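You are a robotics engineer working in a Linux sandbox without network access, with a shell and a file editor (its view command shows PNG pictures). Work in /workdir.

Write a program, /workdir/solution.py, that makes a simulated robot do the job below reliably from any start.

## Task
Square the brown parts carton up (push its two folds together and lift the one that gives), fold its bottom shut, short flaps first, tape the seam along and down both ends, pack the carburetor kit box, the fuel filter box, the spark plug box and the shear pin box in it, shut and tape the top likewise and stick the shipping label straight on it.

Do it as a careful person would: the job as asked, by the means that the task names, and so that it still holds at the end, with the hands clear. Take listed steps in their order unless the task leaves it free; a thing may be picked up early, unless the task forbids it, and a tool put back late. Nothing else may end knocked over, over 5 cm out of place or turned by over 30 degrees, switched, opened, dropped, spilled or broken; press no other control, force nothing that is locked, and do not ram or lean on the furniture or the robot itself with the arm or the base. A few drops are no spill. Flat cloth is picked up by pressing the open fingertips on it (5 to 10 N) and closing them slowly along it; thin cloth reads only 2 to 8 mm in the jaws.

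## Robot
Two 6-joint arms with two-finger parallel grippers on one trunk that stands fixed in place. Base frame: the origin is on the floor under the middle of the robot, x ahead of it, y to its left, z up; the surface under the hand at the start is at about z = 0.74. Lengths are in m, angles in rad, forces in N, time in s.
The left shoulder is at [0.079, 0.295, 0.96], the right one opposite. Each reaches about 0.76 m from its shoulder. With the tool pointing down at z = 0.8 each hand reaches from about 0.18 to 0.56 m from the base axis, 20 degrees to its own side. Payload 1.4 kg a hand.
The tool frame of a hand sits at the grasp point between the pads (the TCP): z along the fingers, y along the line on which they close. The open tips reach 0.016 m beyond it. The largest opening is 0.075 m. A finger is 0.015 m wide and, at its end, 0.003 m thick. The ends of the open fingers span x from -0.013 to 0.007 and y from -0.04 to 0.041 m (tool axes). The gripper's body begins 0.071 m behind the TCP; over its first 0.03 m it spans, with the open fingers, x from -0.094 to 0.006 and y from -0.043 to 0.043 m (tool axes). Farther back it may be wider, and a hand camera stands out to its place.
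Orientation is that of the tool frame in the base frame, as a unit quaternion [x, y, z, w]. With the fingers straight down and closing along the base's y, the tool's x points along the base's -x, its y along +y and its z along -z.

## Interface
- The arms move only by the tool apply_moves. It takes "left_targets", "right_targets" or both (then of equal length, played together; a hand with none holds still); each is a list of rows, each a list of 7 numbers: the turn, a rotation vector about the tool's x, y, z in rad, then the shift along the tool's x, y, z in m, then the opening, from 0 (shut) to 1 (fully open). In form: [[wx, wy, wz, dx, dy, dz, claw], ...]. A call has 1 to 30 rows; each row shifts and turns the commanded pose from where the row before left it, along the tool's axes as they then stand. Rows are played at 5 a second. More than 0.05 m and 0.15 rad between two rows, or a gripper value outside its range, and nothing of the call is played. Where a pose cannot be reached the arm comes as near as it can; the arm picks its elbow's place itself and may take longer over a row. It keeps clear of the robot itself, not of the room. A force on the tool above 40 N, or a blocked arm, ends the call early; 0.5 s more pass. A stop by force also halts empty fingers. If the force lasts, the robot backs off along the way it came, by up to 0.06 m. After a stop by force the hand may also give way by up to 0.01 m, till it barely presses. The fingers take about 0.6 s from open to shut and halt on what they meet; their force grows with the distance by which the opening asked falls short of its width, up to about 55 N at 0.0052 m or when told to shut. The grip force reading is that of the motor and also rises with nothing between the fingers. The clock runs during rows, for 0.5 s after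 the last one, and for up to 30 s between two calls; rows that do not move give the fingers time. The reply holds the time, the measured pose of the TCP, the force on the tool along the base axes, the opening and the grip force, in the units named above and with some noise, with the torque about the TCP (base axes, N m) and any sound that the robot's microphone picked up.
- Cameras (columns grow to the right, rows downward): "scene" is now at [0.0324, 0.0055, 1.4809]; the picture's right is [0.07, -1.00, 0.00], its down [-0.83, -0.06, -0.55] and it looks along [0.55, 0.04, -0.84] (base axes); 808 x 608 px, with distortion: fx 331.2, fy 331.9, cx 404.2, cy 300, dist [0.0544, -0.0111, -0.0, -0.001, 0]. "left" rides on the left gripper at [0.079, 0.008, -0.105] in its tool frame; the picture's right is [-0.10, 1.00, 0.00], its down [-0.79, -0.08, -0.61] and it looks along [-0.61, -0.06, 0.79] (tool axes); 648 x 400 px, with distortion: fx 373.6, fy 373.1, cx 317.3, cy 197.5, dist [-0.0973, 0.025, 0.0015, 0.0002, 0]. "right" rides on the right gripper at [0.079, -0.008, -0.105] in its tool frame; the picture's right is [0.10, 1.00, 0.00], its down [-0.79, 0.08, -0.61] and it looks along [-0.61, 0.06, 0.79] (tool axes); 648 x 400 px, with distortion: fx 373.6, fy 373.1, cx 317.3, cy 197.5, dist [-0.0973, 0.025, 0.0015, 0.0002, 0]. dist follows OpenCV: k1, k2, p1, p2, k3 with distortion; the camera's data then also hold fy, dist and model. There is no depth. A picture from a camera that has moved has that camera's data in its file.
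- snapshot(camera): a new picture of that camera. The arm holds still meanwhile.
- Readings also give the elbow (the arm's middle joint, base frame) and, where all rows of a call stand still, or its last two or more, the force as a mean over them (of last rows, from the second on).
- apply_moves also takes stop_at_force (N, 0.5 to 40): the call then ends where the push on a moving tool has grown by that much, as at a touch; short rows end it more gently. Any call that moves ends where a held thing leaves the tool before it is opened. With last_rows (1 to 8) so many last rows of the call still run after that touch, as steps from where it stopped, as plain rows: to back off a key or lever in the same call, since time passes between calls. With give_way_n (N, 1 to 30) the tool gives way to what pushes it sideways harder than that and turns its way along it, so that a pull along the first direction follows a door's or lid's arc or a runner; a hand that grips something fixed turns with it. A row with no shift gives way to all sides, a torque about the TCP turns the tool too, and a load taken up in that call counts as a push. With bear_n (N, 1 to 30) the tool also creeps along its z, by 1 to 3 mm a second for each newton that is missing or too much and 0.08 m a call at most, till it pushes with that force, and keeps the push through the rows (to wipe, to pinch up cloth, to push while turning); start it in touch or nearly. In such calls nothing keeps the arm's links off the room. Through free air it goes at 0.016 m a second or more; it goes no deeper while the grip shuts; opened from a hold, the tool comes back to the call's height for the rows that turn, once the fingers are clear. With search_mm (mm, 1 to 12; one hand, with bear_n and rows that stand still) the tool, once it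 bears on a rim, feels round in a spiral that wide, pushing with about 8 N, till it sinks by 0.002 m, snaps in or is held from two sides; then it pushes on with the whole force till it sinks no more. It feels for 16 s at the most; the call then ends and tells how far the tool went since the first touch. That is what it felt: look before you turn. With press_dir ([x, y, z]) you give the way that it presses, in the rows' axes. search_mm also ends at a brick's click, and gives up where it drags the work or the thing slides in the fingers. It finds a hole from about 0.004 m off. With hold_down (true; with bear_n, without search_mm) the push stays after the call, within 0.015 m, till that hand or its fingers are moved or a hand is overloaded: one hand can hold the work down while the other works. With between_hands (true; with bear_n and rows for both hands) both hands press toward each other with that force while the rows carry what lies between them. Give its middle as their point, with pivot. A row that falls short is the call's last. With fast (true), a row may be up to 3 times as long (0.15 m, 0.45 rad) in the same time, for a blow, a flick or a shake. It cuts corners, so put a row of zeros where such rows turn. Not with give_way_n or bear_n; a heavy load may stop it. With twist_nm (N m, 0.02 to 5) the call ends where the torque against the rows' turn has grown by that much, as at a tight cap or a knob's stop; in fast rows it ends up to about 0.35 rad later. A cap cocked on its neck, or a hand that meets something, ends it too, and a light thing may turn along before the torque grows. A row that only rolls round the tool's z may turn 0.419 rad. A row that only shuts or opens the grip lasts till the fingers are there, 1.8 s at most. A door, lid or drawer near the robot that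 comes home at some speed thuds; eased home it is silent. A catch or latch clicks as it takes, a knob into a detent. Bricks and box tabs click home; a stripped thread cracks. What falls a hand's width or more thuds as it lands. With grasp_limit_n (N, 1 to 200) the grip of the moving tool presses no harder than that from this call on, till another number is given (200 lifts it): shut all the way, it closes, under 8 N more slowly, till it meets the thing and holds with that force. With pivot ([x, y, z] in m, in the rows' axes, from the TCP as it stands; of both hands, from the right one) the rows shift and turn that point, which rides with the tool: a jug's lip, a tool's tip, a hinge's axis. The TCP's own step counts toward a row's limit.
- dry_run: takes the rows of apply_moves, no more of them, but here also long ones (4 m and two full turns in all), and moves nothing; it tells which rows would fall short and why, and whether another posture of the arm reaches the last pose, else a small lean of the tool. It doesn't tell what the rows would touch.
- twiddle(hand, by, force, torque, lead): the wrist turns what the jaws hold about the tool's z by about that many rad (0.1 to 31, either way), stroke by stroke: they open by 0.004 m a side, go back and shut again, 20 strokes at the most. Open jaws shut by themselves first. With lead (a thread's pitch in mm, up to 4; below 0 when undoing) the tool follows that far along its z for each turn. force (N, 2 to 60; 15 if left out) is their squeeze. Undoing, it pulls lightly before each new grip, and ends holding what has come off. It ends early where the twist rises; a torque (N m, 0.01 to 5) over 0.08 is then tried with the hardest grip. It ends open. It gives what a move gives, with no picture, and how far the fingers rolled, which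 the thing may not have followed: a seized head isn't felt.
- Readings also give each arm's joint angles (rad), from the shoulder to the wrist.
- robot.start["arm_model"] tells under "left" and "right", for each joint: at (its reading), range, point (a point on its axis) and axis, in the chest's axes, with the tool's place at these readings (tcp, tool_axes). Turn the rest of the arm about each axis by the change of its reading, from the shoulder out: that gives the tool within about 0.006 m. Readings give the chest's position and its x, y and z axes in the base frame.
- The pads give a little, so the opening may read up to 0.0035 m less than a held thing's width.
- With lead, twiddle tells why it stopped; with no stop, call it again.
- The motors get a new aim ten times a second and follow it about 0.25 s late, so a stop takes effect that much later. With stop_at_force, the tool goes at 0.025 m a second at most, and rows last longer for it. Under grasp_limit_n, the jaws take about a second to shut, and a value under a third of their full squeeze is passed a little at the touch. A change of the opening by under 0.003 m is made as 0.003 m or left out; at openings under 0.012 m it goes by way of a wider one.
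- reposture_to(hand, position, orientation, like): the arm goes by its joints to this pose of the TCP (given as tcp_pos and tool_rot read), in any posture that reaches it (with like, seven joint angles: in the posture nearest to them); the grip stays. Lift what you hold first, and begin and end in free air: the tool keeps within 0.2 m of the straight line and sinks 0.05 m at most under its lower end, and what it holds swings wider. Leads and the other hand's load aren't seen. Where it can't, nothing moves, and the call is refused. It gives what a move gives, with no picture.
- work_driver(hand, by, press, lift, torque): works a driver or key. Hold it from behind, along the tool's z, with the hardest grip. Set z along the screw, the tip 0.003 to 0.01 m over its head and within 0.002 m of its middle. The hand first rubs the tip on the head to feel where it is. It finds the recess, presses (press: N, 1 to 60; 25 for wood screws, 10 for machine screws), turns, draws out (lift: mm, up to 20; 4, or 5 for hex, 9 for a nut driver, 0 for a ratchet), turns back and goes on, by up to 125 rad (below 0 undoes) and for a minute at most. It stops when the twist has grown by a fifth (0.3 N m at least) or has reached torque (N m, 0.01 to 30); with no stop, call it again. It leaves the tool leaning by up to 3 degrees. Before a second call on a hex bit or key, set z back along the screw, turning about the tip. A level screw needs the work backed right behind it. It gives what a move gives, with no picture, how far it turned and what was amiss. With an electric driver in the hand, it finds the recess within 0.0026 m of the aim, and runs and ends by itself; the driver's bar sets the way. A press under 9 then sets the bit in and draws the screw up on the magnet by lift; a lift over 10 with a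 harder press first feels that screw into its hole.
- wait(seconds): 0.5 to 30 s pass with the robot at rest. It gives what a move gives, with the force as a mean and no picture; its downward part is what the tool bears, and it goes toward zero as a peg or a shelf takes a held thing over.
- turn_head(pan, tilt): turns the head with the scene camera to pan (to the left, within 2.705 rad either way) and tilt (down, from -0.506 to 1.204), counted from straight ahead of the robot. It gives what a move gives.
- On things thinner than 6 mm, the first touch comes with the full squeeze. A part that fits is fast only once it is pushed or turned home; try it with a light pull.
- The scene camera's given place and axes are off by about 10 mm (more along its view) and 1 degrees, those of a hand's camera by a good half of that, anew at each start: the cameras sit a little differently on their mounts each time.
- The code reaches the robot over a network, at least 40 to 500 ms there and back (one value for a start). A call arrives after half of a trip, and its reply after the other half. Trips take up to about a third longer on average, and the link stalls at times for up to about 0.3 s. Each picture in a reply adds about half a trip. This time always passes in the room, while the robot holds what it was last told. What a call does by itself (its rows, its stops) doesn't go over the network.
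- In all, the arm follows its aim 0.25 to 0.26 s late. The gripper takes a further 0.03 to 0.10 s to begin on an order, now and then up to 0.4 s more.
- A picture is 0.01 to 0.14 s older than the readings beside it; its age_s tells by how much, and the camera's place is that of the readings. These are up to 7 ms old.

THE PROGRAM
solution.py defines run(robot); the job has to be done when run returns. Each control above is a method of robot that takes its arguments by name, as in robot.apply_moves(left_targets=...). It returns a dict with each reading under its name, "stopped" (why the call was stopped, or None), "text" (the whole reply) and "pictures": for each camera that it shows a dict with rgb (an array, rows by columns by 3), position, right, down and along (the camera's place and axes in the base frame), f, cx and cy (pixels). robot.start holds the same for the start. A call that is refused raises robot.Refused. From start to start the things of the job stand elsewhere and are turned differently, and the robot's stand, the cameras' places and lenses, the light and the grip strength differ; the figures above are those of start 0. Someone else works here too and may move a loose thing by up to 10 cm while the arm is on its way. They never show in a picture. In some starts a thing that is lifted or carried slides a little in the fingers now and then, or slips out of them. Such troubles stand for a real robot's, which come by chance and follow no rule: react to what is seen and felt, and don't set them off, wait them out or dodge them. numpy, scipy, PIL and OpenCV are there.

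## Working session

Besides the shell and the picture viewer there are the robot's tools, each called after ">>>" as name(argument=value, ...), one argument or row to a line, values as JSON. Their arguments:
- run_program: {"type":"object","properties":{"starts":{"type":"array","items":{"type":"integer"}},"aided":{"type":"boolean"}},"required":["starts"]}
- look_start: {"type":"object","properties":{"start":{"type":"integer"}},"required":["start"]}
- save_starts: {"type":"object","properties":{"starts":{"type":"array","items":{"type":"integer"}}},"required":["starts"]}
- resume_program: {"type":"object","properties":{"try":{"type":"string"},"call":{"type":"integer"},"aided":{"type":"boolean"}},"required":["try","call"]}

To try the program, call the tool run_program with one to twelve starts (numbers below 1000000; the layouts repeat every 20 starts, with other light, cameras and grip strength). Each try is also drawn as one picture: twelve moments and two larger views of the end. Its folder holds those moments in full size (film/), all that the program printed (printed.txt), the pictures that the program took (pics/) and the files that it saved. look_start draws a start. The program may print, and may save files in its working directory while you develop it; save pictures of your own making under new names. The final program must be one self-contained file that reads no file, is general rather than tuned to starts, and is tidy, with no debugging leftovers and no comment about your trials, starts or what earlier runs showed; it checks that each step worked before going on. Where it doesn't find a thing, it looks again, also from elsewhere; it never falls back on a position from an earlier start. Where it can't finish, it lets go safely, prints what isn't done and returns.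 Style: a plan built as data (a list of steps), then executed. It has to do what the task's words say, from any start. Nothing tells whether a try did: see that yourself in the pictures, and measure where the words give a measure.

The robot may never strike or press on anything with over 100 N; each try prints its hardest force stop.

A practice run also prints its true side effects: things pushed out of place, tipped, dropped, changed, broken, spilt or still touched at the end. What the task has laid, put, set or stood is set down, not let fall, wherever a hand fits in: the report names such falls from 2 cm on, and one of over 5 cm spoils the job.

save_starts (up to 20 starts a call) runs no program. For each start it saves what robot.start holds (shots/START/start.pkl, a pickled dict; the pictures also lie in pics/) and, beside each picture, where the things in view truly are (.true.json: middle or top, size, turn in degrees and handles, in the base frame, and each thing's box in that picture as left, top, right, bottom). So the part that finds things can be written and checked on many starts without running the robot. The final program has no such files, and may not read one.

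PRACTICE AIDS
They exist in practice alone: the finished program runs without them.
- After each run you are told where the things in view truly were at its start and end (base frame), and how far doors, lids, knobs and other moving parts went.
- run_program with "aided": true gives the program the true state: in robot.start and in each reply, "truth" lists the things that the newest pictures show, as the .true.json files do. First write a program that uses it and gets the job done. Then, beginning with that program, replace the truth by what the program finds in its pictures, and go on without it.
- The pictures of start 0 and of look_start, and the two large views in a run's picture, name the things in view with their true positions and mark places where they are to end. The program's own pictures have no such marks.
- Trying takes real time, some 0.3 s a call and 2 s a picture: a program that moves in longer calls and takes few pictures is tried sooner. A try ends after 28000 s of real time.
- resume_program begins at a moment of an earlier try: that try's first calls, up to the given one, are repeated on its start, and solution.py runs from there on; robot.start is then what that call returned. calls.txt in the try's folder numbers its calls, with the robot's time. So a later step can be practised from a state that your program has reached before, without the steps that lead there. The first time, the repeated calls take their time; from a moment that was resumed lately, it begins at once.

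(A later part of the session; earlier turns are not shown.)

```bash
cd /workdir; cat src/60_job.py src/62_square.py src/64_flaps.py src/90_plan.py
```

```text
# ---------------------------------------------------------------------------------------------
# The scene
# ---------------------------------------------------------------------------------------------

PARK = {side: Goal(vec(.26, side * .5, 1.03), tool(side * 30, 25), 1) for side in (1, -1)}
SURVEY = [(.24, -.26, .92, 80, 65, 95), (.48, -.28, .97, 50, 15, -50), (.41, -.12, .94, 10, 60, -110),
          (.38, -.36, .94, 10, 70, -20), (.37, -.17, .92, 10, 70, 15), (.28, .10, .91, 15, 70, 55),
          (.42, -.04, .95, -35, 70, -60), (.49, -.01, 1.04, 85, 60, 85)]
UNSEEN = [upright(vec(.55, 0), 0, .6, 1.4, .09), upright(vec(.75, 0), 0, .3, 1.4, .4)]
WORK_PLACE, WORK_BEARING = vec(.41, -.04, TABLE), -35


class Job:
    """What is known about the things on the table."""

    def __init__(self, body):
        self.body = body
        self.flat, self.carton = FlatCarton(), None
        self.gun, self.label, self.boxes = Gun(), Label(), boxes()
        self.gun_home = self.leaflet = None

    def blocks(self, *without):
        """Blocks that fill the things which a hand must keep clear of."""
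        things = [self.carton or self.flat, self.gun, *(box for box in self.boxes if not box.packed)]
        blocks = [thing.block() for thing in things if thing.place is not None and thing not in without]
        if self.label.place is not None and self.label not in without:
            blocks.append(self.label.feeder())
        return blocks + [self.leaflet or UNSEEN[1]]

    def travel(self, arm, goal, *without):
        self.body.travel(arm, goal, self.blocks(*without))

    def park(self, *arms):
        for arm in arms or self.body.arms:
            if size(arm.point() - PARK[arm.side].place) > .02:
                self.travel(arm, PARK[arm.side])

    def find(self, *things):
        """Find things with the head's camera, from further sides if need be."""
        body, missing = self.body, list(things)
        for attempt, (pan, tilt) in enumerate(((0, 1.), (-.5, 1.15), (.5, 1.15))):
            if attempt:
                body.call('turn_head', pan=pan, tilt=tilt)
            view = body.look()
            for thing in list(missing):
                fit = thing.find(view, [self.gun.block()] if thing in self.boxes and self.gun.place is not None else [])
                note('find', thing.name, fit and (thing.place, float(thing.bearing), round(fit.quality * 100), round(fit.seen * 100)))  #DEV
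                if fit:
                    missing.remove(thing)
            if not missing:
                break
        if attempt:
            body.call('turn_head', pan=0, tilt=1.)
        if missing:
            raise Trouble(f'the {missing[0].name} is not to be seen')

    def see_carton(self):
        self.body.look()
        DEV.true_carton(self.carton)  #DEV
        return self.carton


def survey(job):
    """Look round with all cameras, calibrate them and the arms, and find everything."""
    body, views = job.body, []
    for arm in body.arms:
        body.travel(arm, PARK[arm.side], UNSEEN)
    for pan, tilt in ((.4, .9), (-.4, .9), (0, .7), (0, 1.)):
        body.call('turn_head', pan=pan, tilt=tilt)
        views.append(body.look())
    for arm in body.arms:
        for x, y, z, bearing, tilt, roll in SURVEY:
            flip = -arm.side
            body.travel(arm, Goal(vec(x, flip * y, z), tool(flip * bearing, tilt, flip * roll)), UNSEEN)
            body.wait(.5)
            views.append(body.look(arm))
        body.travel(arm, PARK[arm.side], UNSEEN)
    calibration = Calibration(views)
    body.calibrate(calibration.result())
    job.leaflet = find_leaflet(calibration.points[calibration.sure_marks()])
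    job.find(job.gun, job.flat, job.label, *job.boxes)
    job.gun_home = replace(job.gun)


# ---------------------------------------------------------------------------------------------
# Squaring the carton
# ---------------------------------------------------------------------------------------------

NAIL = vec(0, WIDEST / 2, .016)      # the inner face of one open fingertip


def raise_flap(job):
    """The left hand pins the flat carton, and a right fingertip bends its upper bottom flap up."""
    body, flat = job.body, job.flat
    left, right = body.arms
    job.find(flat)
    ahead = level(flat.bearing)
    pin = Goal(flat.point(.02, -.05, .012), tool(flat.bearing / 2 - 88, 40, -85), 0)
    nail = Goal(flat.point(-.155, -.075, 0), tool(flat.bearing + 15, 28, -76), 1, at=NAIL)
    job.travel(left, pin.shifted(Z * .04))
    job.travel(right, nail.shifted(Z * .04))
    body.move({left: [pin, replace(pin, push=-18 * Z)], right: [nail, replace(nail, push=-5 * Z)]}, step=.01)
    pin, floor = left.here(), right.point(NAIL)[2] - TABLE
    note('floor', floor, pin.place[2] - TABLE)  #DEV
    nail = replace(nail, place=flat.point(-.135, -.075, floor))
    body.move({left: [replace(pin, push=-18 * Z), replace(pin, push=-18 * Z - 4 * ahead)],
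               right: [replace(nail, push=-3 * Z), replace(nail, push=6 * ahead - 3 * Z)]}, step=.006)
    edge = (right.point(NAIL) - nail.place) @ ahead
    note('edge', edge + .007)  #DEV
    crease, force, last = nail.place + ahead * (edge + Carton.FLAP), 7, None

    def ray(angle):
        return Z * sin(angle) - ahead * cos(angle)

    for _ in range(14):
        reached = atan((right.point(NAIL) - crease)[2], (crease - right.point(NAIL)) @ ahead)
        note('flap', reached, size(right.point(NAIL) - crease), force)  #DEV
        if reached > 70:
            break
        if last is not None and reached - last < 5:
            force = min(force + 1, 14)
        last, target = reached, min(reached + 12, 74)
        push = force * ray((reached + target) / 2 + 90) - 4 * ray((reached + target) / 2)
        body.move({left: [replace(pin, push=at_height(-.6 * push, -18))],
                   right: [replace(nail, place=crease + Carton.FLAP * ray(target), push=push)]}, step=.01)
    body.move({left: [replace(pin, push=-10 * Z), pin.shifted(Z * .02)],
               right: [replace(nail, place=flat.point(back, -.075, up)) for back, up in ((-.11, .06), (-.15, .05))]},
              step=.015)
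    body.go(left, pin.shifted(vec(0, .15, .13)))
    body.go(right, replace(nail, place=flat.point(-.16, -.10, .13)))
    job.park()
    body.look()


def flap_hold(corner, wall, angle, **more):
    """The right hand on the raised flap, given the left end of its crease and its wall's axes."""
    inward = wall @ vec(cos(angle), 0, -sin(angle))
    return Goal(corner - wall[:, 1] * .095 - inward * .043, frame(inward, -wall[:, 1]), **more)


def pinch_flap(job):
    body, flat = job.body, job.flat
    right = body.right
    hold = flap_hold(flat.point(-.053, .03, .009), spin(Z, flat.bearing), 44, grip=.85)
    job.travel(right, hold.shifted(-hold.turn[:, 2] * .055))
    body.look(right)  #DEV
    body.go(right, hold, step=.01)
    body.set_grip(right, 0)
    body.look(right)  #DEV
    if not .0012 < right.opening < .009:
        raise Trouble('the flap is not between the fingers')


def unfolding(share):
    """The held wall's corner and axes, and the axes of the wall beside it, part way through."""
    def part(first, last):
        return first + (last - first) * share

    beside = spin(Z, part(5, 50)) @ spin(Y, part(8, 34)) @ spin(X, -part(12, 16))
    corner = vec(part(.33, .45), part(-.06, -.01), part(.96, 1.09) + .4 * share * (1 - share))
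    return corner, beside @ spin(X, 176 * share), beside


def unfold(job):
    """Lift the carton by the flap and roll it against the left hand, so that its folds close in."""
    body = job.body
    left, right = body.arms

    def hands(share, lead):
        corner, wall, beside = unfolding(share)
        post = Goal(corner + beside @ vec(.035, .105, .005 - lead), tool(-62 - 6 * share, 46 + 20 * share, -45), 0)
        return post, flap_hold(corner, wall, 36, grip=0)

    post, hold = hands(0, -.05)
    body.go(right, right.here().shifted(Z * .08), hold)
    body.travel(left, post.shifted(vec(0, .08, .03)), job.blocks())
    body.go(left, post)
    for shares in ((0, .1, .2, .3), (.4, .5, .6), (.7, .8, .9, 1)):
        posts, holds = zip(*[hands(share, .015 * share) for share in shares])
        body.move({left: posts, right: holds}, step=.02)
        body.look()  #DEV
    post, hold = hands(1, .04)
    body.go(left, post, step=.01)
    body.wait(4)
    body.look()  #DEV
    corner, _, beside = unfolding(1)
    body.go(left, *[replace(post, place=corner + beside @ spin(X, angle) @ vec(.035, .105, .005)) for angle in (20, 40)],
            Goal(vec(.38, .2, 1.15), tool(-50, 70, -45)), step=.02)
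    job.park(left)
    body.look()  #DEV


def stand_up(job):
    """Stand the squared carton bottom up, bend the held flap straight again and let go."""
    body = job.body
    right = body.right
    carton = Carton(WORK_PLACE, WORK_BEARING, np.zeros(4))
    wall = np.c_[-Z, carton.along, -carton.across]
    corner = carton.point(Carton.LENGTH / 2, -Carton.WIDTH / 2, -Carton.BOARD)
    start, lying, _ = unfolding(1)
    body.go(right, *[flap_hold(start + (corner + Z * .035 - start) * share, blend(lying, wall, share), 36)
                     for share in (.25, .5, .75, 1)])
    body.look()  #DEV
    body.go(right, flap_hold(corner - Z * .005, wall, 35), step=.01)
    corner = corner - Z * .005 + right.point() - flap_hold(corner - Z * .005, wall, 35).place
    body.go(right, *[flap_hold(corner, wall, angle, push=-5 * Z) for angle in (35, 25, 15, 5)], step=.01)
    body.look()  #DEV
    here = right.here()
    body.go(right, here)
    body.set_grip(right, .8)
    body.go(right, here.shifted(Z * .03), here.shifted(vec(-.01, -.03, .06)), step=.015)
    job.carton = carton
    job.park()
    job.see_carton()


# ---------------------------------------------------------------------------------------------
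# Folding the flaps
# ---------------------------------------------------------------------------------------------

@dataclass
class Fold:
    """A fingertip that turns a flap about its crease."""
    arm: Arm
    crease: np.ndarray
    inward: np.ndarray
    turns: dict             # the hand's bearing, tilt and roll at some angles of the flap
    grip: float
    radius: float = .055
    force: float = 4
    outward: float = 0
    at: np.ndarray = field(default_factory=TIP.copy)

    def ray(self, angle):
        return Z * cos(angle) + self.inward * sin(angle)

    def felt(self):
        """The fingertip's angle about the crease, and its distance from it."""
        offset = self.arm.point(self.at) - self.crease
        return nearest(atan(offset @ self.inward, offset[2]), 60), math.hypot(offset @ self.inward, offset[2])

    def goal(self, angle, push=NOTHING):
        return Goal(self.crease + self.radius * self.ray(angle), tool_along(angle, self.turns), self.grip, push, self.at)

    def beside(self, inward, up, angle):
        return Goal(self.crease + self.inward * inward + Z * up, tool_along(angle, self.turns), self.grip, at=self.at)


def turn_flaps(body, folds, goal, steady=None, wiggle=NOTHING, lead=14, most=10, tries=16):
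    """Turn flaps in step, each with no more force than it needs, and tell if they got there.

    With one flap alone, the other hand stays at the goal `steady` and takes up the level force.
    """
    before, trim = None, NOTHING
    for _ in range(tries):
        angles, radii = np.array([fold.felt() for fold in folds]).T
        note('felt', angles, radii, [(fold.force, round(fold.outward * 10)) for fold in folds], trim)  #DEV
        if angles.min() > goal - 3:
            return True
        targets = np.minimum(angles + lead, min(angles.min() + 2 * lead, goal + 2))
        stuck = np.zeros(len(folds), bool) if before is None else (
            (angles - before[0] < .3 * (before[1] - before[0])) & (before[1] - before[0] > 5))
        sways = (1, -.7, 0) if stuck.any() and angles.max() > 50 else (0,)
        goals = {}
        for k, fold in enumerate(folds):
            fold.force = min(most, fold.force + stuck[k])
            fold.outward = float(np.clip(fold.outward + 100 * (fold.radius - radii[k]), -2.5, 2.5))
            between = (angles[k] + targets[k]) / 2
            push = fold.force * fold.ray(between + 90) + fold.outward * fold.ray(between)
            goals[fold.arm] = [fold.goal(targets[k], push + wiggle * sway * fold.arm.side) for sway in sways]
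        if steady:
            other = body.other(fold.arm)
            trim = (trim + 120 * at_height(steady.place - other.point(steady.at), 0)).clip(-4, 4)
            goals[other] = [replace(steady, push=steady.push + trim - at_height(push, 0))]
        before = angles, targets
        body.move(goals, step=.012)
    return False


def fold_short_flaps(job):
    """Bend both short flaps well past shut, so that they spring back to level."""
    body, carton = job.body, job.see_carton()
    bearing = carton.bearing
    near = Fold(body.left, carton.point(-.109, 0, -.008), carton.along,
                {0: (bearing, 22, 0), 25: (bearing, 25, 0), 60: (bearing, 35, 0), 100: (bearing, 42, 0),
                 145: (bearing, 30, 0)}, 1)
    far = Fold(body.right, carton.point(.109, 0, -.008), -carton.along,
               {0: (bearing + 122, 52, 30), 45: (bearing + 122, 48, 35), 90: (bearing + 142, 41, 24),
                145: (bearing + 130, 28, 6)}, 0)
    folds = near, far
    for fold in folds:
        job.travel(fold.arm, fold.beside(-.05, .11, 0 if fold is far else 100))
    body.move({fold.arm: [fold.beside(-.035, .055, 0)] for fold in folds})
    body.look()  #DEV
    body.move({fold.arm: [fold.goal(-5, 2 * fold.inward)] for fold in folds}, step=.012)
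    turn_flaps(body, folds, 45)
    body.look()  #DEV
    for fold in folds:
        fold.force = 5
    turn_flaps(body, folds, 130, wiggle=carton.across * 3)
    body.wait(5)
    body.look()  #DEV
    body.move({fold.arm: [fold.beside(.045, .01, 90), fold.beside(.035, .05, 60), fold.beside(.015, .11, 60)]
               for fold in folds}, step=.02)
    job.park()
    job.see_carton()


def fold_long_flaps(job):
    """Press the long flaps shut, one after the other, until they are creased."""
    body, carton = job.body, job.see_carton()
    left = Fold(body.left, carton.point(-.02, .079, -.004), -carton.across,
                {0: (-94, 52, -7), 90: (-94, 44, -42)}, 0, .058, 6, 1)
    right = Fold(body.right, carton.point(-.02, -.079, -.004), carton.across,
                 {0: (carton.bearing + 90, 45, 90)}, 1, .053, 5, -1, NAIL)
    splay = min(carton.flaps[3], 0)
    job.travel(left.arm, left.beside(-.035, .12, 0))
    job.travel(right.arm, right.beside(.07 * sin(splay) - .035, .12, 0))
    backstop = left.beside(0, .032, 0)
    body.move({left.arm: [backstop.shifted(carton.across * .025)], right.arm: [right.beside(.05 * sin(splay) - .03, .047, 0)]})
    body.move({left.arm: [backstop], right.arm: [right.goal(splay)]}, step=.012)
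    turn_flaps(body, [right], 87, backstop)
    body.look()  #DEV
    pin = right.goal(90, -8 * Z)
    body.move({left.arm: [backstop.shifted(carton.across * .012), left.goal(-12), left.goal(0)], right.arm: [pin]}, step=.012)
    turn_flaps(body, [left], 87, pin)
    body.move({left.arm: [left.goal(90, -8 * Z)], right.arm: [right.goal(90, -8 * Z)]}, step=.012)
    body.wait(10)
    body.look()  #DEV
    body.move({fold.arm: [fold.goal(60), fold.goal(30), fold.beside(.01, .11, 30)] for fold in (left, right)}, step=.02)
    job.park()
    job.see_carton()
    if job.carton.flaps[2:].min() < 30:
        raise Trouble('a long flap is not creased')


def carry_out(job, what, step, *arguments):
    step(job, *arguments)


PLAN = [('survey', survey), ('raise', raise_flap), ('pinch', pinch_flap), ('unfold', unfold), ('stand', stand_up),
        ('short', fold_short_flaps), ('long', fold_long_flaps),
        ('turn gun', turn_gun), ('take gun', take_gun), ('tape', tape), ('put gun', put_gun)]
```

```bash
cd /workdir; cat src/66_tape.py dev/harness.py; cat dev/lg; cat dev/d.py dev/dry.py dev/views.py dev/top.py
```

```text
# ---------------------------------------------------------------------------------------------
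# The tape gun
# ---------------------------------------------------------------------------------------------

@dataclass
class GunGrip:
    """A grip on the gun's handle: the fingertips' place and the hand's axes, in the gun's axes."""
    tip: np.ndarray
    turn: np.ndarray

    def own(self, point):
        """A point of the gun in the tool frame."""
        return (point - self.tip) @ self.turn + TIP

    def goal(self, roller, axes, push=NOTHING, borne=1., grip=0):
        weight = borne * Gun.WEIGHT * Z
        return Goal(roller, axes @ self.turn, grip, push + weight, self.own(Gun.ROLLER),
                    np.cross(axes @ (Gun.BALANCE - Gun.ROLLER), weight))

    def lying(self, gun, rise=0., **more):
        return self.goal(gun.point(Gun.ROLLER + Z * rise), spin(Z, gun.bearing), **more)

    def load(self):
        balls = np.r_[ball_row(-.05 * X, .05 * X, .016, 5), ball_row(vec(.18, -.02, 0), Gun.ROLLER, .024, 3),
                      [[*(Gun.ROLL + .03 * level(angle)), .028] for angle in range(0, 360, 60)]]
        return np.c_[self.own(balls[:, :3]), balls[:, 3]]


# The gun can be reached as it lies only with the first grip, and can tape only with the second.
TURNING_GRIP = GunGrip(vec(0, 0, -.022), tool(0, 0))
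TAPING_GRIP = GunGrip(vec(.05, 0, -.022), tool(0, 8, 180))


def grip_gun(job, hold):
    """Take the gun by its handle and lift it off the table."""
    body, gun = job.body, job.gun
    right = body.right
    job.find(gun)
    job.travel(right, hold.lying(gun, .07, borne=0, grip=.8))
    body.go(right, hold.lying(gun, .03, borne=0, grip=.8))
    body.go(right, hold.lying(gun, borne=0, grip=.8), step=.012)
    body.set_grip(right, 0, grasp_limit_n=200)
    if not .015 < right.opening < .027:
        raise Trouble('the handle of the tape gun is not between the fingers')
    right.load = hold.load()
    body.go(right, hold.lying(gun, .01), hold.lying(gun, .045), step=.015)
    note('gun', DEV.gun_error(right, hold))  #DEV


def lay_gun(job, hold, spot):
    """Lay the gun down at a spot and take the hand away."""
    body, right = job.body, job.body.right
    body.travel(right, hold.lying(spot, .05), job.blocks(job.gun))
    body.go(right, hold.lying(spot, .01), hold.lying(spot, -.002, borne=0), step=.008)
    here = right.here()
    body.set_grip(right, .8)
    right.load = None
    job.gun.place, job.gun.bearing = spot.place, spot.bearing
    body.go(right, here.shifted(Z * .02), right.ease(here.shifted(Z * .09)))
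    job.park(right)


def turning_spot(job):
    """A free spot near its own where the gun, turned crosswise, can be taken with either grip."""
    home, right = job.gun_home, job.body.right
    blocks = job.blocks(job.gun) + [upright(WORK_PLACE, 0, .3, .36, .01)]
    spots = []
    for ahead in np.arange(-.14, .03, .02):
        for aside in np.arange(-.16, .05, .02):
            for bearing in range(-150, -70, 10):
                roll = home.point(Gun.ROLL + vec(ahead, aside, 0))
                spots.append(Gun(roll - spin(Z, bearing) @ Gun.ROLL, bearing))

    def merit(spot):
        room = min(spot.block().floor_gap(block) for block in blocks)
        if room < 0:
            return room - 1
        reach = min(right.comfort(hold.lying(spot, rise, grip=.8), blocks)
                    for hold in (TURNING_GRIP, TAPING_GRIP) for rise in (0, .07))
        return min(reach, 10 * room, .3) - .3 * size(spot.point(Gun.ROLL) - home.point(Gun.ROLL))

    return max(spots, key=merit)


def turn_gun(job):
    job.gun_spot = turning_spot(job)
    grip_gun(job, TURNING_GRIP)
    lay_gun(job, TURNING_GRIP, job.gun_spot)


def return_gun(job):
    grip_gun(job, TURNING_GRIP)
    lay_gun(job, TURNING_GRIP, job.gun_home)
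    job.find(job.gun)


class Taping:
    """One run of the gun's roller: up the far end, along the seam and down the near end.

    The roller's place is counted along, across and up from the middle of the carton's upper face.
    `lean` is how far the handle leans toward the robot.
    """
    END, RADIUS = Carton.LENGTH / 2 + Carton.BOARD, .013

    def __init__(self, job):
        self.job, self.body, self.carton = job, job.body, job.carton
        self.trim = 0.          # added across to the commands, to keep the roller on the seam
        self.bias = NOTHING     # what the roller's place reads too much, as found by touch
        self.hold = None        # the left hand's goal

    def roller(self):
        offset = self.body.right.point(TAPING_GRIP.own(Gun.ROLLER)) - self.carton.point(0, 0, 0)
        return offset @ spin(Z, self.carton.bearing) - self.bias

    def goal(self, along, up, lean, ahead=0., down=0.):
        carton = self.carton
        axes = spin(Z, carton.bearing) @ spin(Y, -lean) @ np.c_[-Z, X, -Y]
        return TAPING_GRIP.goal(carton.point(*(self.bias + (along, self.trim, up))), axes, carton.along * ahead - Z * down)

    def roll(self, along, up, lean, ahead=0., down=0., step=.008):
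        """Move the roller while it pushes; the left hand pushes back. Tells if tape ran."""
        goals = {self.body.right: [self.goal(along, up, lean, ahead, down)]}
        if self.hold:
            goals[self.body.left] = [replace(self.hold, push=self.hold.push - self.carton.along * ahead * .8)]
        self.body.heard = ''
        self.body.move(goals, step=step)
        self.trim -= .7 * self.roller()[1]
        note('roller', self.roller(), DEV.true_roller(self), self.trim)  #DEV
        return 'rip' in self.body.heard

    def straddle(self):
        """The open left hand presses both long flaps shut, near the end that is taped last."""
        body, carton = self.body, self.carton
        press = Goal(carton.point(-.07, 0, 0), tool(carton.bearing, 38), 1)
        self.job.travel(body.left, press.shifted(Z * .09))
        body.go(body.left, press.shifted(Z * .035), press.shifted(Z * .015, push=-8 * Z),
                press.shifted(Z * .008, push=-11 * Z), step=.012)
        self.hold = replace(press, push=-12 * Z, grip=.4)
        body.go(body.left, *[replace(self.hold, grip=grip) for grip in (.9, .8, .7, .6, .5, .4, .4)], step=.012)
        note('straddle', (body.left.point() - press.place) @ spin(Z, carton.bearing))  #DEV

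    def far_end(self):
        body, wall, up = self.body, self.END + self.RADIUS, -.055
        body.travel(body.right, self.goal(wall + .035, .04, 5), self.job.blocks(self.job.gun))
        self.roll(wall + .03, up, 2, step=.02)
        for along in np.arange(wall + .005, wall - .07, -.012):
            self.roll(along, up, 2)
            if self.roller()[0] - along > .016:
                break
        else:
            raise Trouble('the roller does not meet the far end of the carton')
        self.bias = vec(self.roller()[0] - wall, 0, 0)
        self.roll(wall, up, 2, -6)
        self.bias = self.bias + vec(self.roller()[0] - wall, 0, 0)
        while self.roller()[0] > wall - .015:
            up += .01 if up < -.02 else .005
            if up > .04:
                raise Trouble('the roller does not get over the far edge of the carton')
            self.roll(wall, up, np.interp(up, (-.04, .02), (2, 10)), np.interp(up, (-.005, .012), (-6, -4.5)))
        self.roll(self.roller()[0], self.RADIUS, 12, -1, 7)
        if abs(self.roller()[2] - self.RADIUS) > .02:
            raise Trouble('the roller is not on top of the carton')
        self.bias = self.bias + vec(0, 0, self.roller()[2] - self.RADIUS)
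        note('bias', self.bias)  #DEV

    def seam(self):
        body, carton = self.body, self.carton
        for along in (.09, .07, .045, .02):
            self.roll(along, self.RADIUS, 13, -1, 7)
        here, self.hold = body.left.here(), None
        body.go(body.left, here, *[here.shifted(spin(Z, carton.bearing) @ step) for step in (
            vec(-.02, 0, .015), vec(-.05, 0, .03), vec(-.06, .05, .05), vec(-.03, .18, .06))], step=.015)
        for along, lean in ((-.01, 14), (-.04, 18), (-.065, 28), (-.085, 40)):
            self.roll(along, self.RADIUS, lean, -1, 7)

    def near_end(self):
        body, carton = self.body, self.carton
        brace = Goal(carton.point(.06, 0, 0), tool(-95, 57), 1)
        body.go(body.left, body.left.ease(brace.shifted(carton.across * .08 + Z * .07)), brace.shifted(Z * .025))
        self.hold = replace(brace, push=-12 * Z)
        body.go(body.left, brace, self.hold, step=.012)
        self.roll(-.095, self.RADIUS, 48, 0, 6)
        along, _, top = self.roller()
        while self.roller()[2] > top - .006 and along > -.17:
            along -= .005
            self.roll(along, top, 48, 0, np.interp(along, (-.118, -.106), (3.5, 6)))
        wall = -self.END - self.RADIUS
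        self.roll(wall, self.roller()[2], 48, 5)
        for up in (-.015, -.028, -.04, -.05):
            self.roll(wall, up, 48, 6.5, .5)
        for lean in (40, 32, 24):
            self.roll(wall, -.05, lean, 5)
        self.roll(wall - .03, -.045, 28)
        self.hold = None
        self.roll(wall - .035, .06, 22, step=.02)
        here = body.left.here()
        body.go(body.left, here, body.left.ease(here.shifted(carton.across * .06 + Z * .06)), step=.02)


def take_gun(job):
    job.see_carton()
    grip_gun(job, TAPING_GRIP)


def tape(job):
    run = Taping(job)
    run.straddle()
    job.body.look()  #DEV
    run.far_end()
    job.body.look()  #DEV
    run.seam()
    job.body.look()  #DEV
    run.near_end()
    job.body.look()  #DEV


def put_gun(job):
    job.park(job.body.left)
    lay_gun(job, TAPING_GRIP, job.gun_spot)
    job.see_carton()


"""dev runner: logs every call, saves views with truth, checkpoints before each step"""
import sys,os,pickle,time,traceback,glob,shutil
import numpy as np, cv2
np.set_printoptions(precision=3,suppress=True,linewidth=200)
sys.path.insert(0,'/workdir/build')
import core as C
I=lambda v:','.join(str(int(round(x))) for x in v)
class S: n=0; truth={}; fresh={}; f=None; job=None; step=''; raw=[]; t=0
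def log(*a): print(*a,file=S.f,flush=True)
def fmt(x):
    if isinstance(x,(tuple,list)): return '('+' '.join(map(fmt,x))+')'
    if isinstance(x,np.ndarray): return '['+(I(x.ravel()*1e3) if abs(x).max()<1.3 else ','.join(f'{v:.1f}' for v in x.ravel()))+']'
    if isinstance(x,float): return f'{x*1e3:.0f}m' if abs(x)<1 else f'{x:.1f}'
    return str(x)
def note(*a): log('    '+' '.join(map(fmt,a)))
def cstr(T):
    out=[]
    for n,t in T.items():
        if n=='carton':
            c=np.array(t['centre'])
            if 'carton back wall' in T: c=(c+T['carton back wall']['centre'])/2
            out.append(f"C[{I(c*1e3)}]y{t['yaw']:.0f}t{t['tilt']}")
        elif 'now' in t and abs(t['now'])>1.5 and 'back wall' not in n and 'right wall' not in n: out.append(f"{''.join(w[0] for w in n.split()[1:])}{t['now']:.0f}")
    return ' '.join(sorted(out))
def take(r):
    if r.get('truth') is not None:
        S.fresh={t['name'].replace('brown parts ',''):t for t in r['truth']}; S.truth.update(S.fresh)
    S.t=r.get('t',S.t)
def true_carton(c,T=None):
    T=T or S.truth; f=np.array(T['carton']['centre']); m=(f+T['carton back wall']['centre'])/2
    c.place=C.at_height(m,.74)
    if c.quarters!=1: c.bearing=float(C.nearest(T['carton']['yaw'],-25,180))
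    c.shear=T['carton left wall']['now']-90
    names=['right bottom','left bottom','front bottom','back bottom'] if c.quarters==0 else ['left top','right top','front top','back top']
    c.flaps=np.array([T[f'carton {n} flap']['now'] for n in names],float)
    return c
S.true_carton=true_carton
def gun_pose(arm,hold):
    t=S.fresh.get('red tape gun')
    if not t: return None
    h=np.array(t['handles'][0]); d=np.array(t['centre'])-h; G=arm.turn()@hold.turn.T
    w=C.unit(G[:,2]-C.unit(d)*(G[:,2]@C.unit(d))); Gt=C.frame(w,d)@C.frame(C.Z,C.vec(.0937,.0177,0)).T
    return h+Gt@C.Gun.ROLLER,G
def gun_error(arm,hold):
    p=gun_pose(arm,hold); return p and (p[0]-arm.point(hold.own(C.Gun.ROLLER)))@p[1]
def true_roller(run):
    p=gun_pose(run.body.right,C.TAPING_GRIP); c=true_carton(C.replace(run.carton))
    return p and (p[0]-c.point(0,0,0))@C.spin(C.Z,c.bearing)
S.gun_error,S.true_roller=gun_error,true_roller
def auto(robot):
    """the checkpoint that a resumed run starts from"""
    r=robot.start; start=os.getcwd().rsplit('_',1)[1]; best=None
    if 't' in r and r['t']<.01: return None
    for f in glob.glob(f'/workdir/runs/*_{start}/marks.txt'):
        for l in open(f):
            ck,*v=l.split(); v=np.array(v,float); d=abs(v[0]-r['t'])*.002+np.abs(v[1:]-np.r_[r['left_tcp_pos'],r['right_tcp_pos']]).sum()
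            if best is None or d<=best[0]: best=d,os.path.dirname(f)+'/'+ck
    return best[1]
def patch():
    call,look=C.Body.call,C.Body.look
    def mycall(s,name,**kw):
        S.n+=1; r=call(s,name,**kw); take(r)
        if name=='snapshot': return r
        arms=[a for a in s.arms if a.name+'_targets' in kw]
        S.raw.append((S.n,S.step,[(a.reading,a.aim_joints()) for a in s.arms]))
        std=('t:','left_','right_','chest','head pan','left joints allow','right joints allow','stops so far','stopped in')
        extra=' / '.join(l for l in r['text'].split('\n') if not l.startswith(std))
        log(f'#{S.n}',*([name] if not arms else []),*[f"{a.name[0].upper()} {I(a.point()*1e3)} e{I((np.array(r[a.name+'_tcp_pos'])-a.aim[0])*1e3)} o{a.opening*1e3:.0f}" for a in arms],(r['stopped'] or '')[:90],extra[:160],'|',cstr(S.fresh))
        return r
    def mylook(s,arm=None,*a,**k):
        v=look(s,arm,*a,**k); name=arm.name if arm else 'scene'; log(f'#{S.n} look {name} |',cstr(S.fresh))
        v.n=S.n; d=dict(v.__dict__); d['rgb']=cv2.imencode('.png',v.rgb)[1]
        pickle.dump(dict(view=d,truth=dict(S.fresh),all=dict(S.truth),step=S.step,errors=s.errors),open(f'v{S.n:03d}_{name}.pkl','wb'))
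        return v
    C.Body.call,C.Body.look,C.note=mycall,mylook,note; C.DEV=S
def load_view(f):
    d=pickle.load(open(f,'rb')); v=C.View.__new__(C.View); v.__dict__.update(d['view']); v.rgb=cv2.imdecode(v.rgb,1); v.truth=d['truth']; v.all=d['all']; v.step=d['step']; v.errors=d['errors']; return v
def run(robot,resume=None,stop=None,plan=None,after=None):
    """resume: checkpoint file; stop: index of the first step that is not run"""
    S.f=open('log.txt','a'); patch(); take(robot.start); first=0; plan=plan or C.PLAN
    shutil.copy('/workdir/build/core.py','core_used.py')
    resume=resume or auto(robot)
    if resume:
        job,first,S.n,T=pickle.load(open(resume,'rb')); S.truth={**T,**S.truth}; job.body.robot=robot
        old=[a.point() for a in job.body.arms]
        if 'left_tcp_pos' in robot.start:
            for a in job.body.arms: a.read(robot.start)
        log('resumed',resume,S.n,[I((a.point()-p)*1e3) for a,p in zip(job.body.arms,old)],'|',cstr(S.fresh))
    else: job=C.Job(C.Body(robot))
    S.job=job; t0=time.time(); end='done'
    for k in range(first,len(plan)+1):
        if k>first: r=job.body.call('wait',seconds=.5); print(f'ck{k:02d}_{S.n}.pkl',r['t'],*r['left_tcp_pos'],*r['right_tcp_pos'],file=open('marks.txt','a'))
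        job.body.robot=None; pickle.dump((job,k,S.n,S.truth),open(f'ck{k:02d}_{S.n}.pkl','wb')); job.body.robot=robot
        if k==len(plan) or (stop is not None and k>=stop): break
        S.step=plan[k][0]; log(f'== {k} {S.step} (call {S.n}, t {S.t:.0f})')
        try: C.carry_out(job,*plan[k])
        except Exception as e:
            end=f'FAIL {k} {S.step}: {e!r}'; log(end); tb=traceback.format_exc(); log('  @',' < '.join(f'{f.name}:{f.lineno}' for f in traceback.extract_tb(e.__traceback__)[::-1][:5])); break
    try:
        if after and end=='done': after(job)
    except Exception as e: end=f'FAIL after: {e!r}'; log(end); log('  @',' < '.join(f'{f.name}:{f.lineno}' for f in traceback.extract_tb(e.__traceback__)[::-1][:5]))
    try: job.body.look(); job.body.call('turn_head',pan=2.6,tilt=-.5)
    except Exception: pass
    pickle.dump(S.raw,open('raw.pkl','wb')); log('END',end,f't {S.t:.0f} real {time.time()-t0:.0f}'); print(end)
#!/usr/bin/env python3
"""lg RUN[_startS] [from-step] [to-step] [width] : compact log; state only when it changes"""
import sys,glob,re
run=sys.argv[1]; a=int(sys.argv[2]) if len(sys.argv)>2 else 0; b=int(sys.argv[3]) if len(sys.argv)>3 else 99; W=int(sys.argv[4]) if len(sys.argv)>4 else 170
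for d in sorted(glob.glob(f'/workdir/runs/{run}' if '_' in run else f'/workdir/runs/{run}_*'),key=lambda s:int(s.rsplit('start')[1])):
    print('###',d.split('/')[-1]); k=0; last={}; out=[]
    for l in open(d+'/log.txt'):
        l=l.rstrip()
        if l.startswith('== '): k=int(l.split()[1])
        st=''
        if '|' in l and not l.startswith('    '):
            l,_,c=l.rpartition('|'); cur={re.match(r'[A-Za-z]+',t).group():t for t in c.split()}
            if 'C' in cur and len(cur)>=len(last)-2-9*(k<5 or len(cur)>3): st=' '.join([t for n,t in cur.items() if last.get(n)!=t]+[n+'0' for n in last if n not in cur]); last=cur
        if not(a<=k<=b) and not l.startswith(('END','FAIL','  @')): continue
        l=' '.join(l.split(' ')) if l.startswith('    ') else ' '.join(l.split())
        m=re.search(r'L \S+ \S+ o\d+ (?=R)',l)
        if m:
            if m.group()==globals().get('pl'): l=l.replace(pl,'')
            pl=m.group()
        if l.startswith('    ') and out: out[-1]+=' >'+l.strip(); continue
        if re.match(r'#\d+ (wait|turn_head)$',l) and not st: continue
        out.append(l+(' | '+st if st else ''))
    print('\n'.join(x[:W] for x in out))
"""design helpers on the new model"""
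import sys; sys.path[:0]=['/workdir/build','/workdir/dev']
from core import *
import itertools
np.set_printoptions(precision=3,suppress=True,linewidth=200)
L,R=Arm('left',1),Arm('right',-1)
def qload(side,g):
    q=g.joints(side); j,h=chain(side,q)[2:]; t=np.cross(h,g.place-j)@g.push+h@g.twist
    return q,q+t/STIFFNESS+FLEX*(t-weight_torque(side,q))
def lee(side,g): return min(map(leeway,qload(side,g)))
def B(side,g,load=None): return arm_balls(side,g.joints(side),(g.grip or 0)*WIDEST,load)
def rate(side,g,blocks=(),other=None):
    b=B(side,g); s=f'm{lee(side,g):.2f} body{body_gap(b)*1e3:.0f} tb{((b[14:,2]-b[14:,3]).min()-TABLE)*1e3:.0f}'
    if blocks: s+=f' bl{min(k.gap(b[14:]) for k in blocks)*1e3:.0f}'
    if other is not None: s+=f' LR{ball_gap(b,B(-side,other))*1e3:.0f}'
    return s
"""dry.py layout first last : runs steps on the kinematic stand-in"""
import sys,json,glob,traceback; sys.path[:0]=['/workdir/build','/workdir/dev']
import core as C, numpy as np
from fake import Fake
class D:
    def __getattr__(s,n): return lambda *a,**k:None
C.DEV=D()
GUNS={3:(.25,-.36,0),6:(.065,-.57,-35),7:(.47,-.58,0),8:(.345,-.46,2),9:(.3,-.45,0),12:(.26,-.53,4),13:(.3,-.41,0),14:(.24,-.47,3),15:(.33,-.4,0),16:(.24,-.45,0),17:(.25,-.38,0)}
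def layout(k):
    T={}
    for f in glob.glob(f'/workdir/shots/{k}/pics/*.true.json'):
        t=json.load(open(f))
        for x in (t if isinstance(t,list) else t.get('things',t)): T[x['name']]=x
    return T
def make(k):
    job=C.Job(C.Body(Fake(k))); T=layout(k)
    job.find=lambda *a,**k:None; job.body.look=lambda *a:None; job.see_carton=lambda *a,**k:job.carton
    if 'brown parts carton' in T:
        x=T['brown parts carton']; y=x['yaw']+90; job.flat.bearing=y; job.flat.place=C.at_height(x['centre'],.74)-C.level(y+90)*.075
    if 'red tape gun' in T: x=T['red tape gun']; job.gun.place=np.array(x['handles'][0]); job.gun.bearing=x['yaw']
    else: job.gun.place=C.vec(*GUNS[k][:2],.769); job.gun.bearing=GUNS[k][2]
    job.gun_home=C.replace(job.gun)
    if 'shipping label' in T: x=T['shipping label']; job.label.place=np.array(x['centre']); job.label.bearing=C.nearest(x['yaw']+90,0,180)
    for b in job.boxes: x=T[b.name]; b.place=C.at_height(x['centre'],.74); b.bearing=x['yaw']
    job.leaflet=C.Block(C.vec(.66,0,.873),C.spin(C.Y,27),C.vec(.004,.23,.155))
    return job
if __name__=='__main__':
    for k in map(int,sys.argv[1].split(',')):
        job=make(k); job.park(); a,b=int(sys.argv[2]),int(sys.argv[3]); out=[]
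        if a>4: job.carton=C.Carton(C.WORK_PLACE,C.WORK_BEARING,np.array([88.,88,50,50]) if a>6 else np.zeros(4),int(sys.argv[4]) if len(sys.argv)>4 else 0)
        for p in C.PLAN[a:b]:
            t=job.body.robot.t; job.body.robot.held={'pinch':.003}.get(p[0],.022 if 'gun' in p[0] else .045 if 'pack' in p[0] else 0)
            try: p[1](job,*p[2:]); out.append(f'{p[0]} {job.body.robot.t-t:.0f}s')
            except Exception as e: out.append(f'{p[0]} {e!r} '+' < '.join(f'{f.name}:{f.lineno}' for f in traceback.extract_tb(e.__traceback__)[::-1][:4]))
        print(k,'; '.join(out),*([job.gun_spot.place.round(2),job.gun_spot.bearing] if hasattr(job,'gun_spot') else []))
#!/usr/bin/env python3
"""views.py cols scale crop|- files(v*.pkl)... -> pics/a.png"""
import sys,os; sys.path[:0]=['/workdir/dev']
import harness as H, cv2, numpy as np
def sheet(ims,cols,f='/workdir/pics/a.png'):
    h=max(i.shape[0] for i in ims); w=max(i.shape[1] for i in ims); cols=min(cols,len(ims)); W=np.zeros((h*-(-len(ims)//cols),w*cols,3),np.uint8)
    for k,i in enumerate(ims): W[k//cols*h:k//cols*h+i.shape[0],k%cols*w:k%cols*w+i.shape[1]]=i
    cv2.imwrite(f,W[...,::-1])
def tag(im,t): im=np.ascontiguousarray(im); cv2.rectangle(im,(0,0),(8*len(t),13),(0,0,0),-1); cv2.putText(im,t,(1,10),0,.38,(255,255,0)); return im
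if __name__=='__main__':
    cols,sc,crop=int(sys.argv[1]),float(sys.argv[2]),sys.argv[3]; ims=[]
    for f in sys.argv[4:]:
        v=H.load_view(f); im=v.rgb
        if v.side==0 and crop!='-': x0,y0,x1,y1=map(int,crop.split(',')); im=im[y0:y1,x0:x1]; k=sc
        elif crop!='-': x0,y0,x1,y1=map(int,crop.split(',')); k=sc*(x1-x0)/im.shape[1]
        else: k=sc
        ims.append(tag(cv2.resize(im,None,fx=k,fy=k,interpolation=cv2.INTER_AREA if k<1 else cv2.INTER_CUBIC),f.split('/')[-2].replace('start','s')+' '+os.path.basename(f)[1:-4]))
    sheet(ims,cols)
"""ortho views of the table from a run's survey"""
import sys,glob; sys.path[:0]=['/workdir/dev']
import harness as H, cv2, numpy as np
from views import sheet,tag
C=H.C
def ortho(vs,x0=-.1,x1=.85,y0=-.85,y1=.7,k=300):
    xs,ys=np.meshgrid(np.arange(x1,x0,-1/k),np.arange(y1,y0,-1/k),indexing='ij'); P=np.c_[xs.ravel(),ys.ravel(),np.full(xs.size,.74)]; out=np.zeros((*xs.shape,3),np.uint8)
    for v in vs:
        uv=v.pixels(P).reshape(*xs.shape,2).astype(np.float32); im=cv2.remap(v.rgb,uv[...,0],uv[...,1],1); m=cv2.remap(np.ones(v.rgb.shape[:2],np.uint8),uv[...,0],uv[...,1],0)>0; out[m]=im[m]
    for x in np.arange(0,.81,.2): cv2.line(out,(0,int((x1-x)*k)),(9999,int((x1-x)*k)),(0,255,255),1)
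    for y in np.arange(-.8,.7,.2): cv2.line(out,(int((y1-y)*k),0),(int((y1-y)*k),9999),(0,255,255) if abs(y)>.01 else (255,0,0),1)
    return out
if __name__=='__main__':
    ims=[]
    for d in sys.argv[1:]: ims.append(tag(ortho([H.load_view(f) for f in sorted(glob.glob(d+'/v*scene.pkl'))[:4]]),d.split('/')[-1]))
    sheet(ims,3)
```

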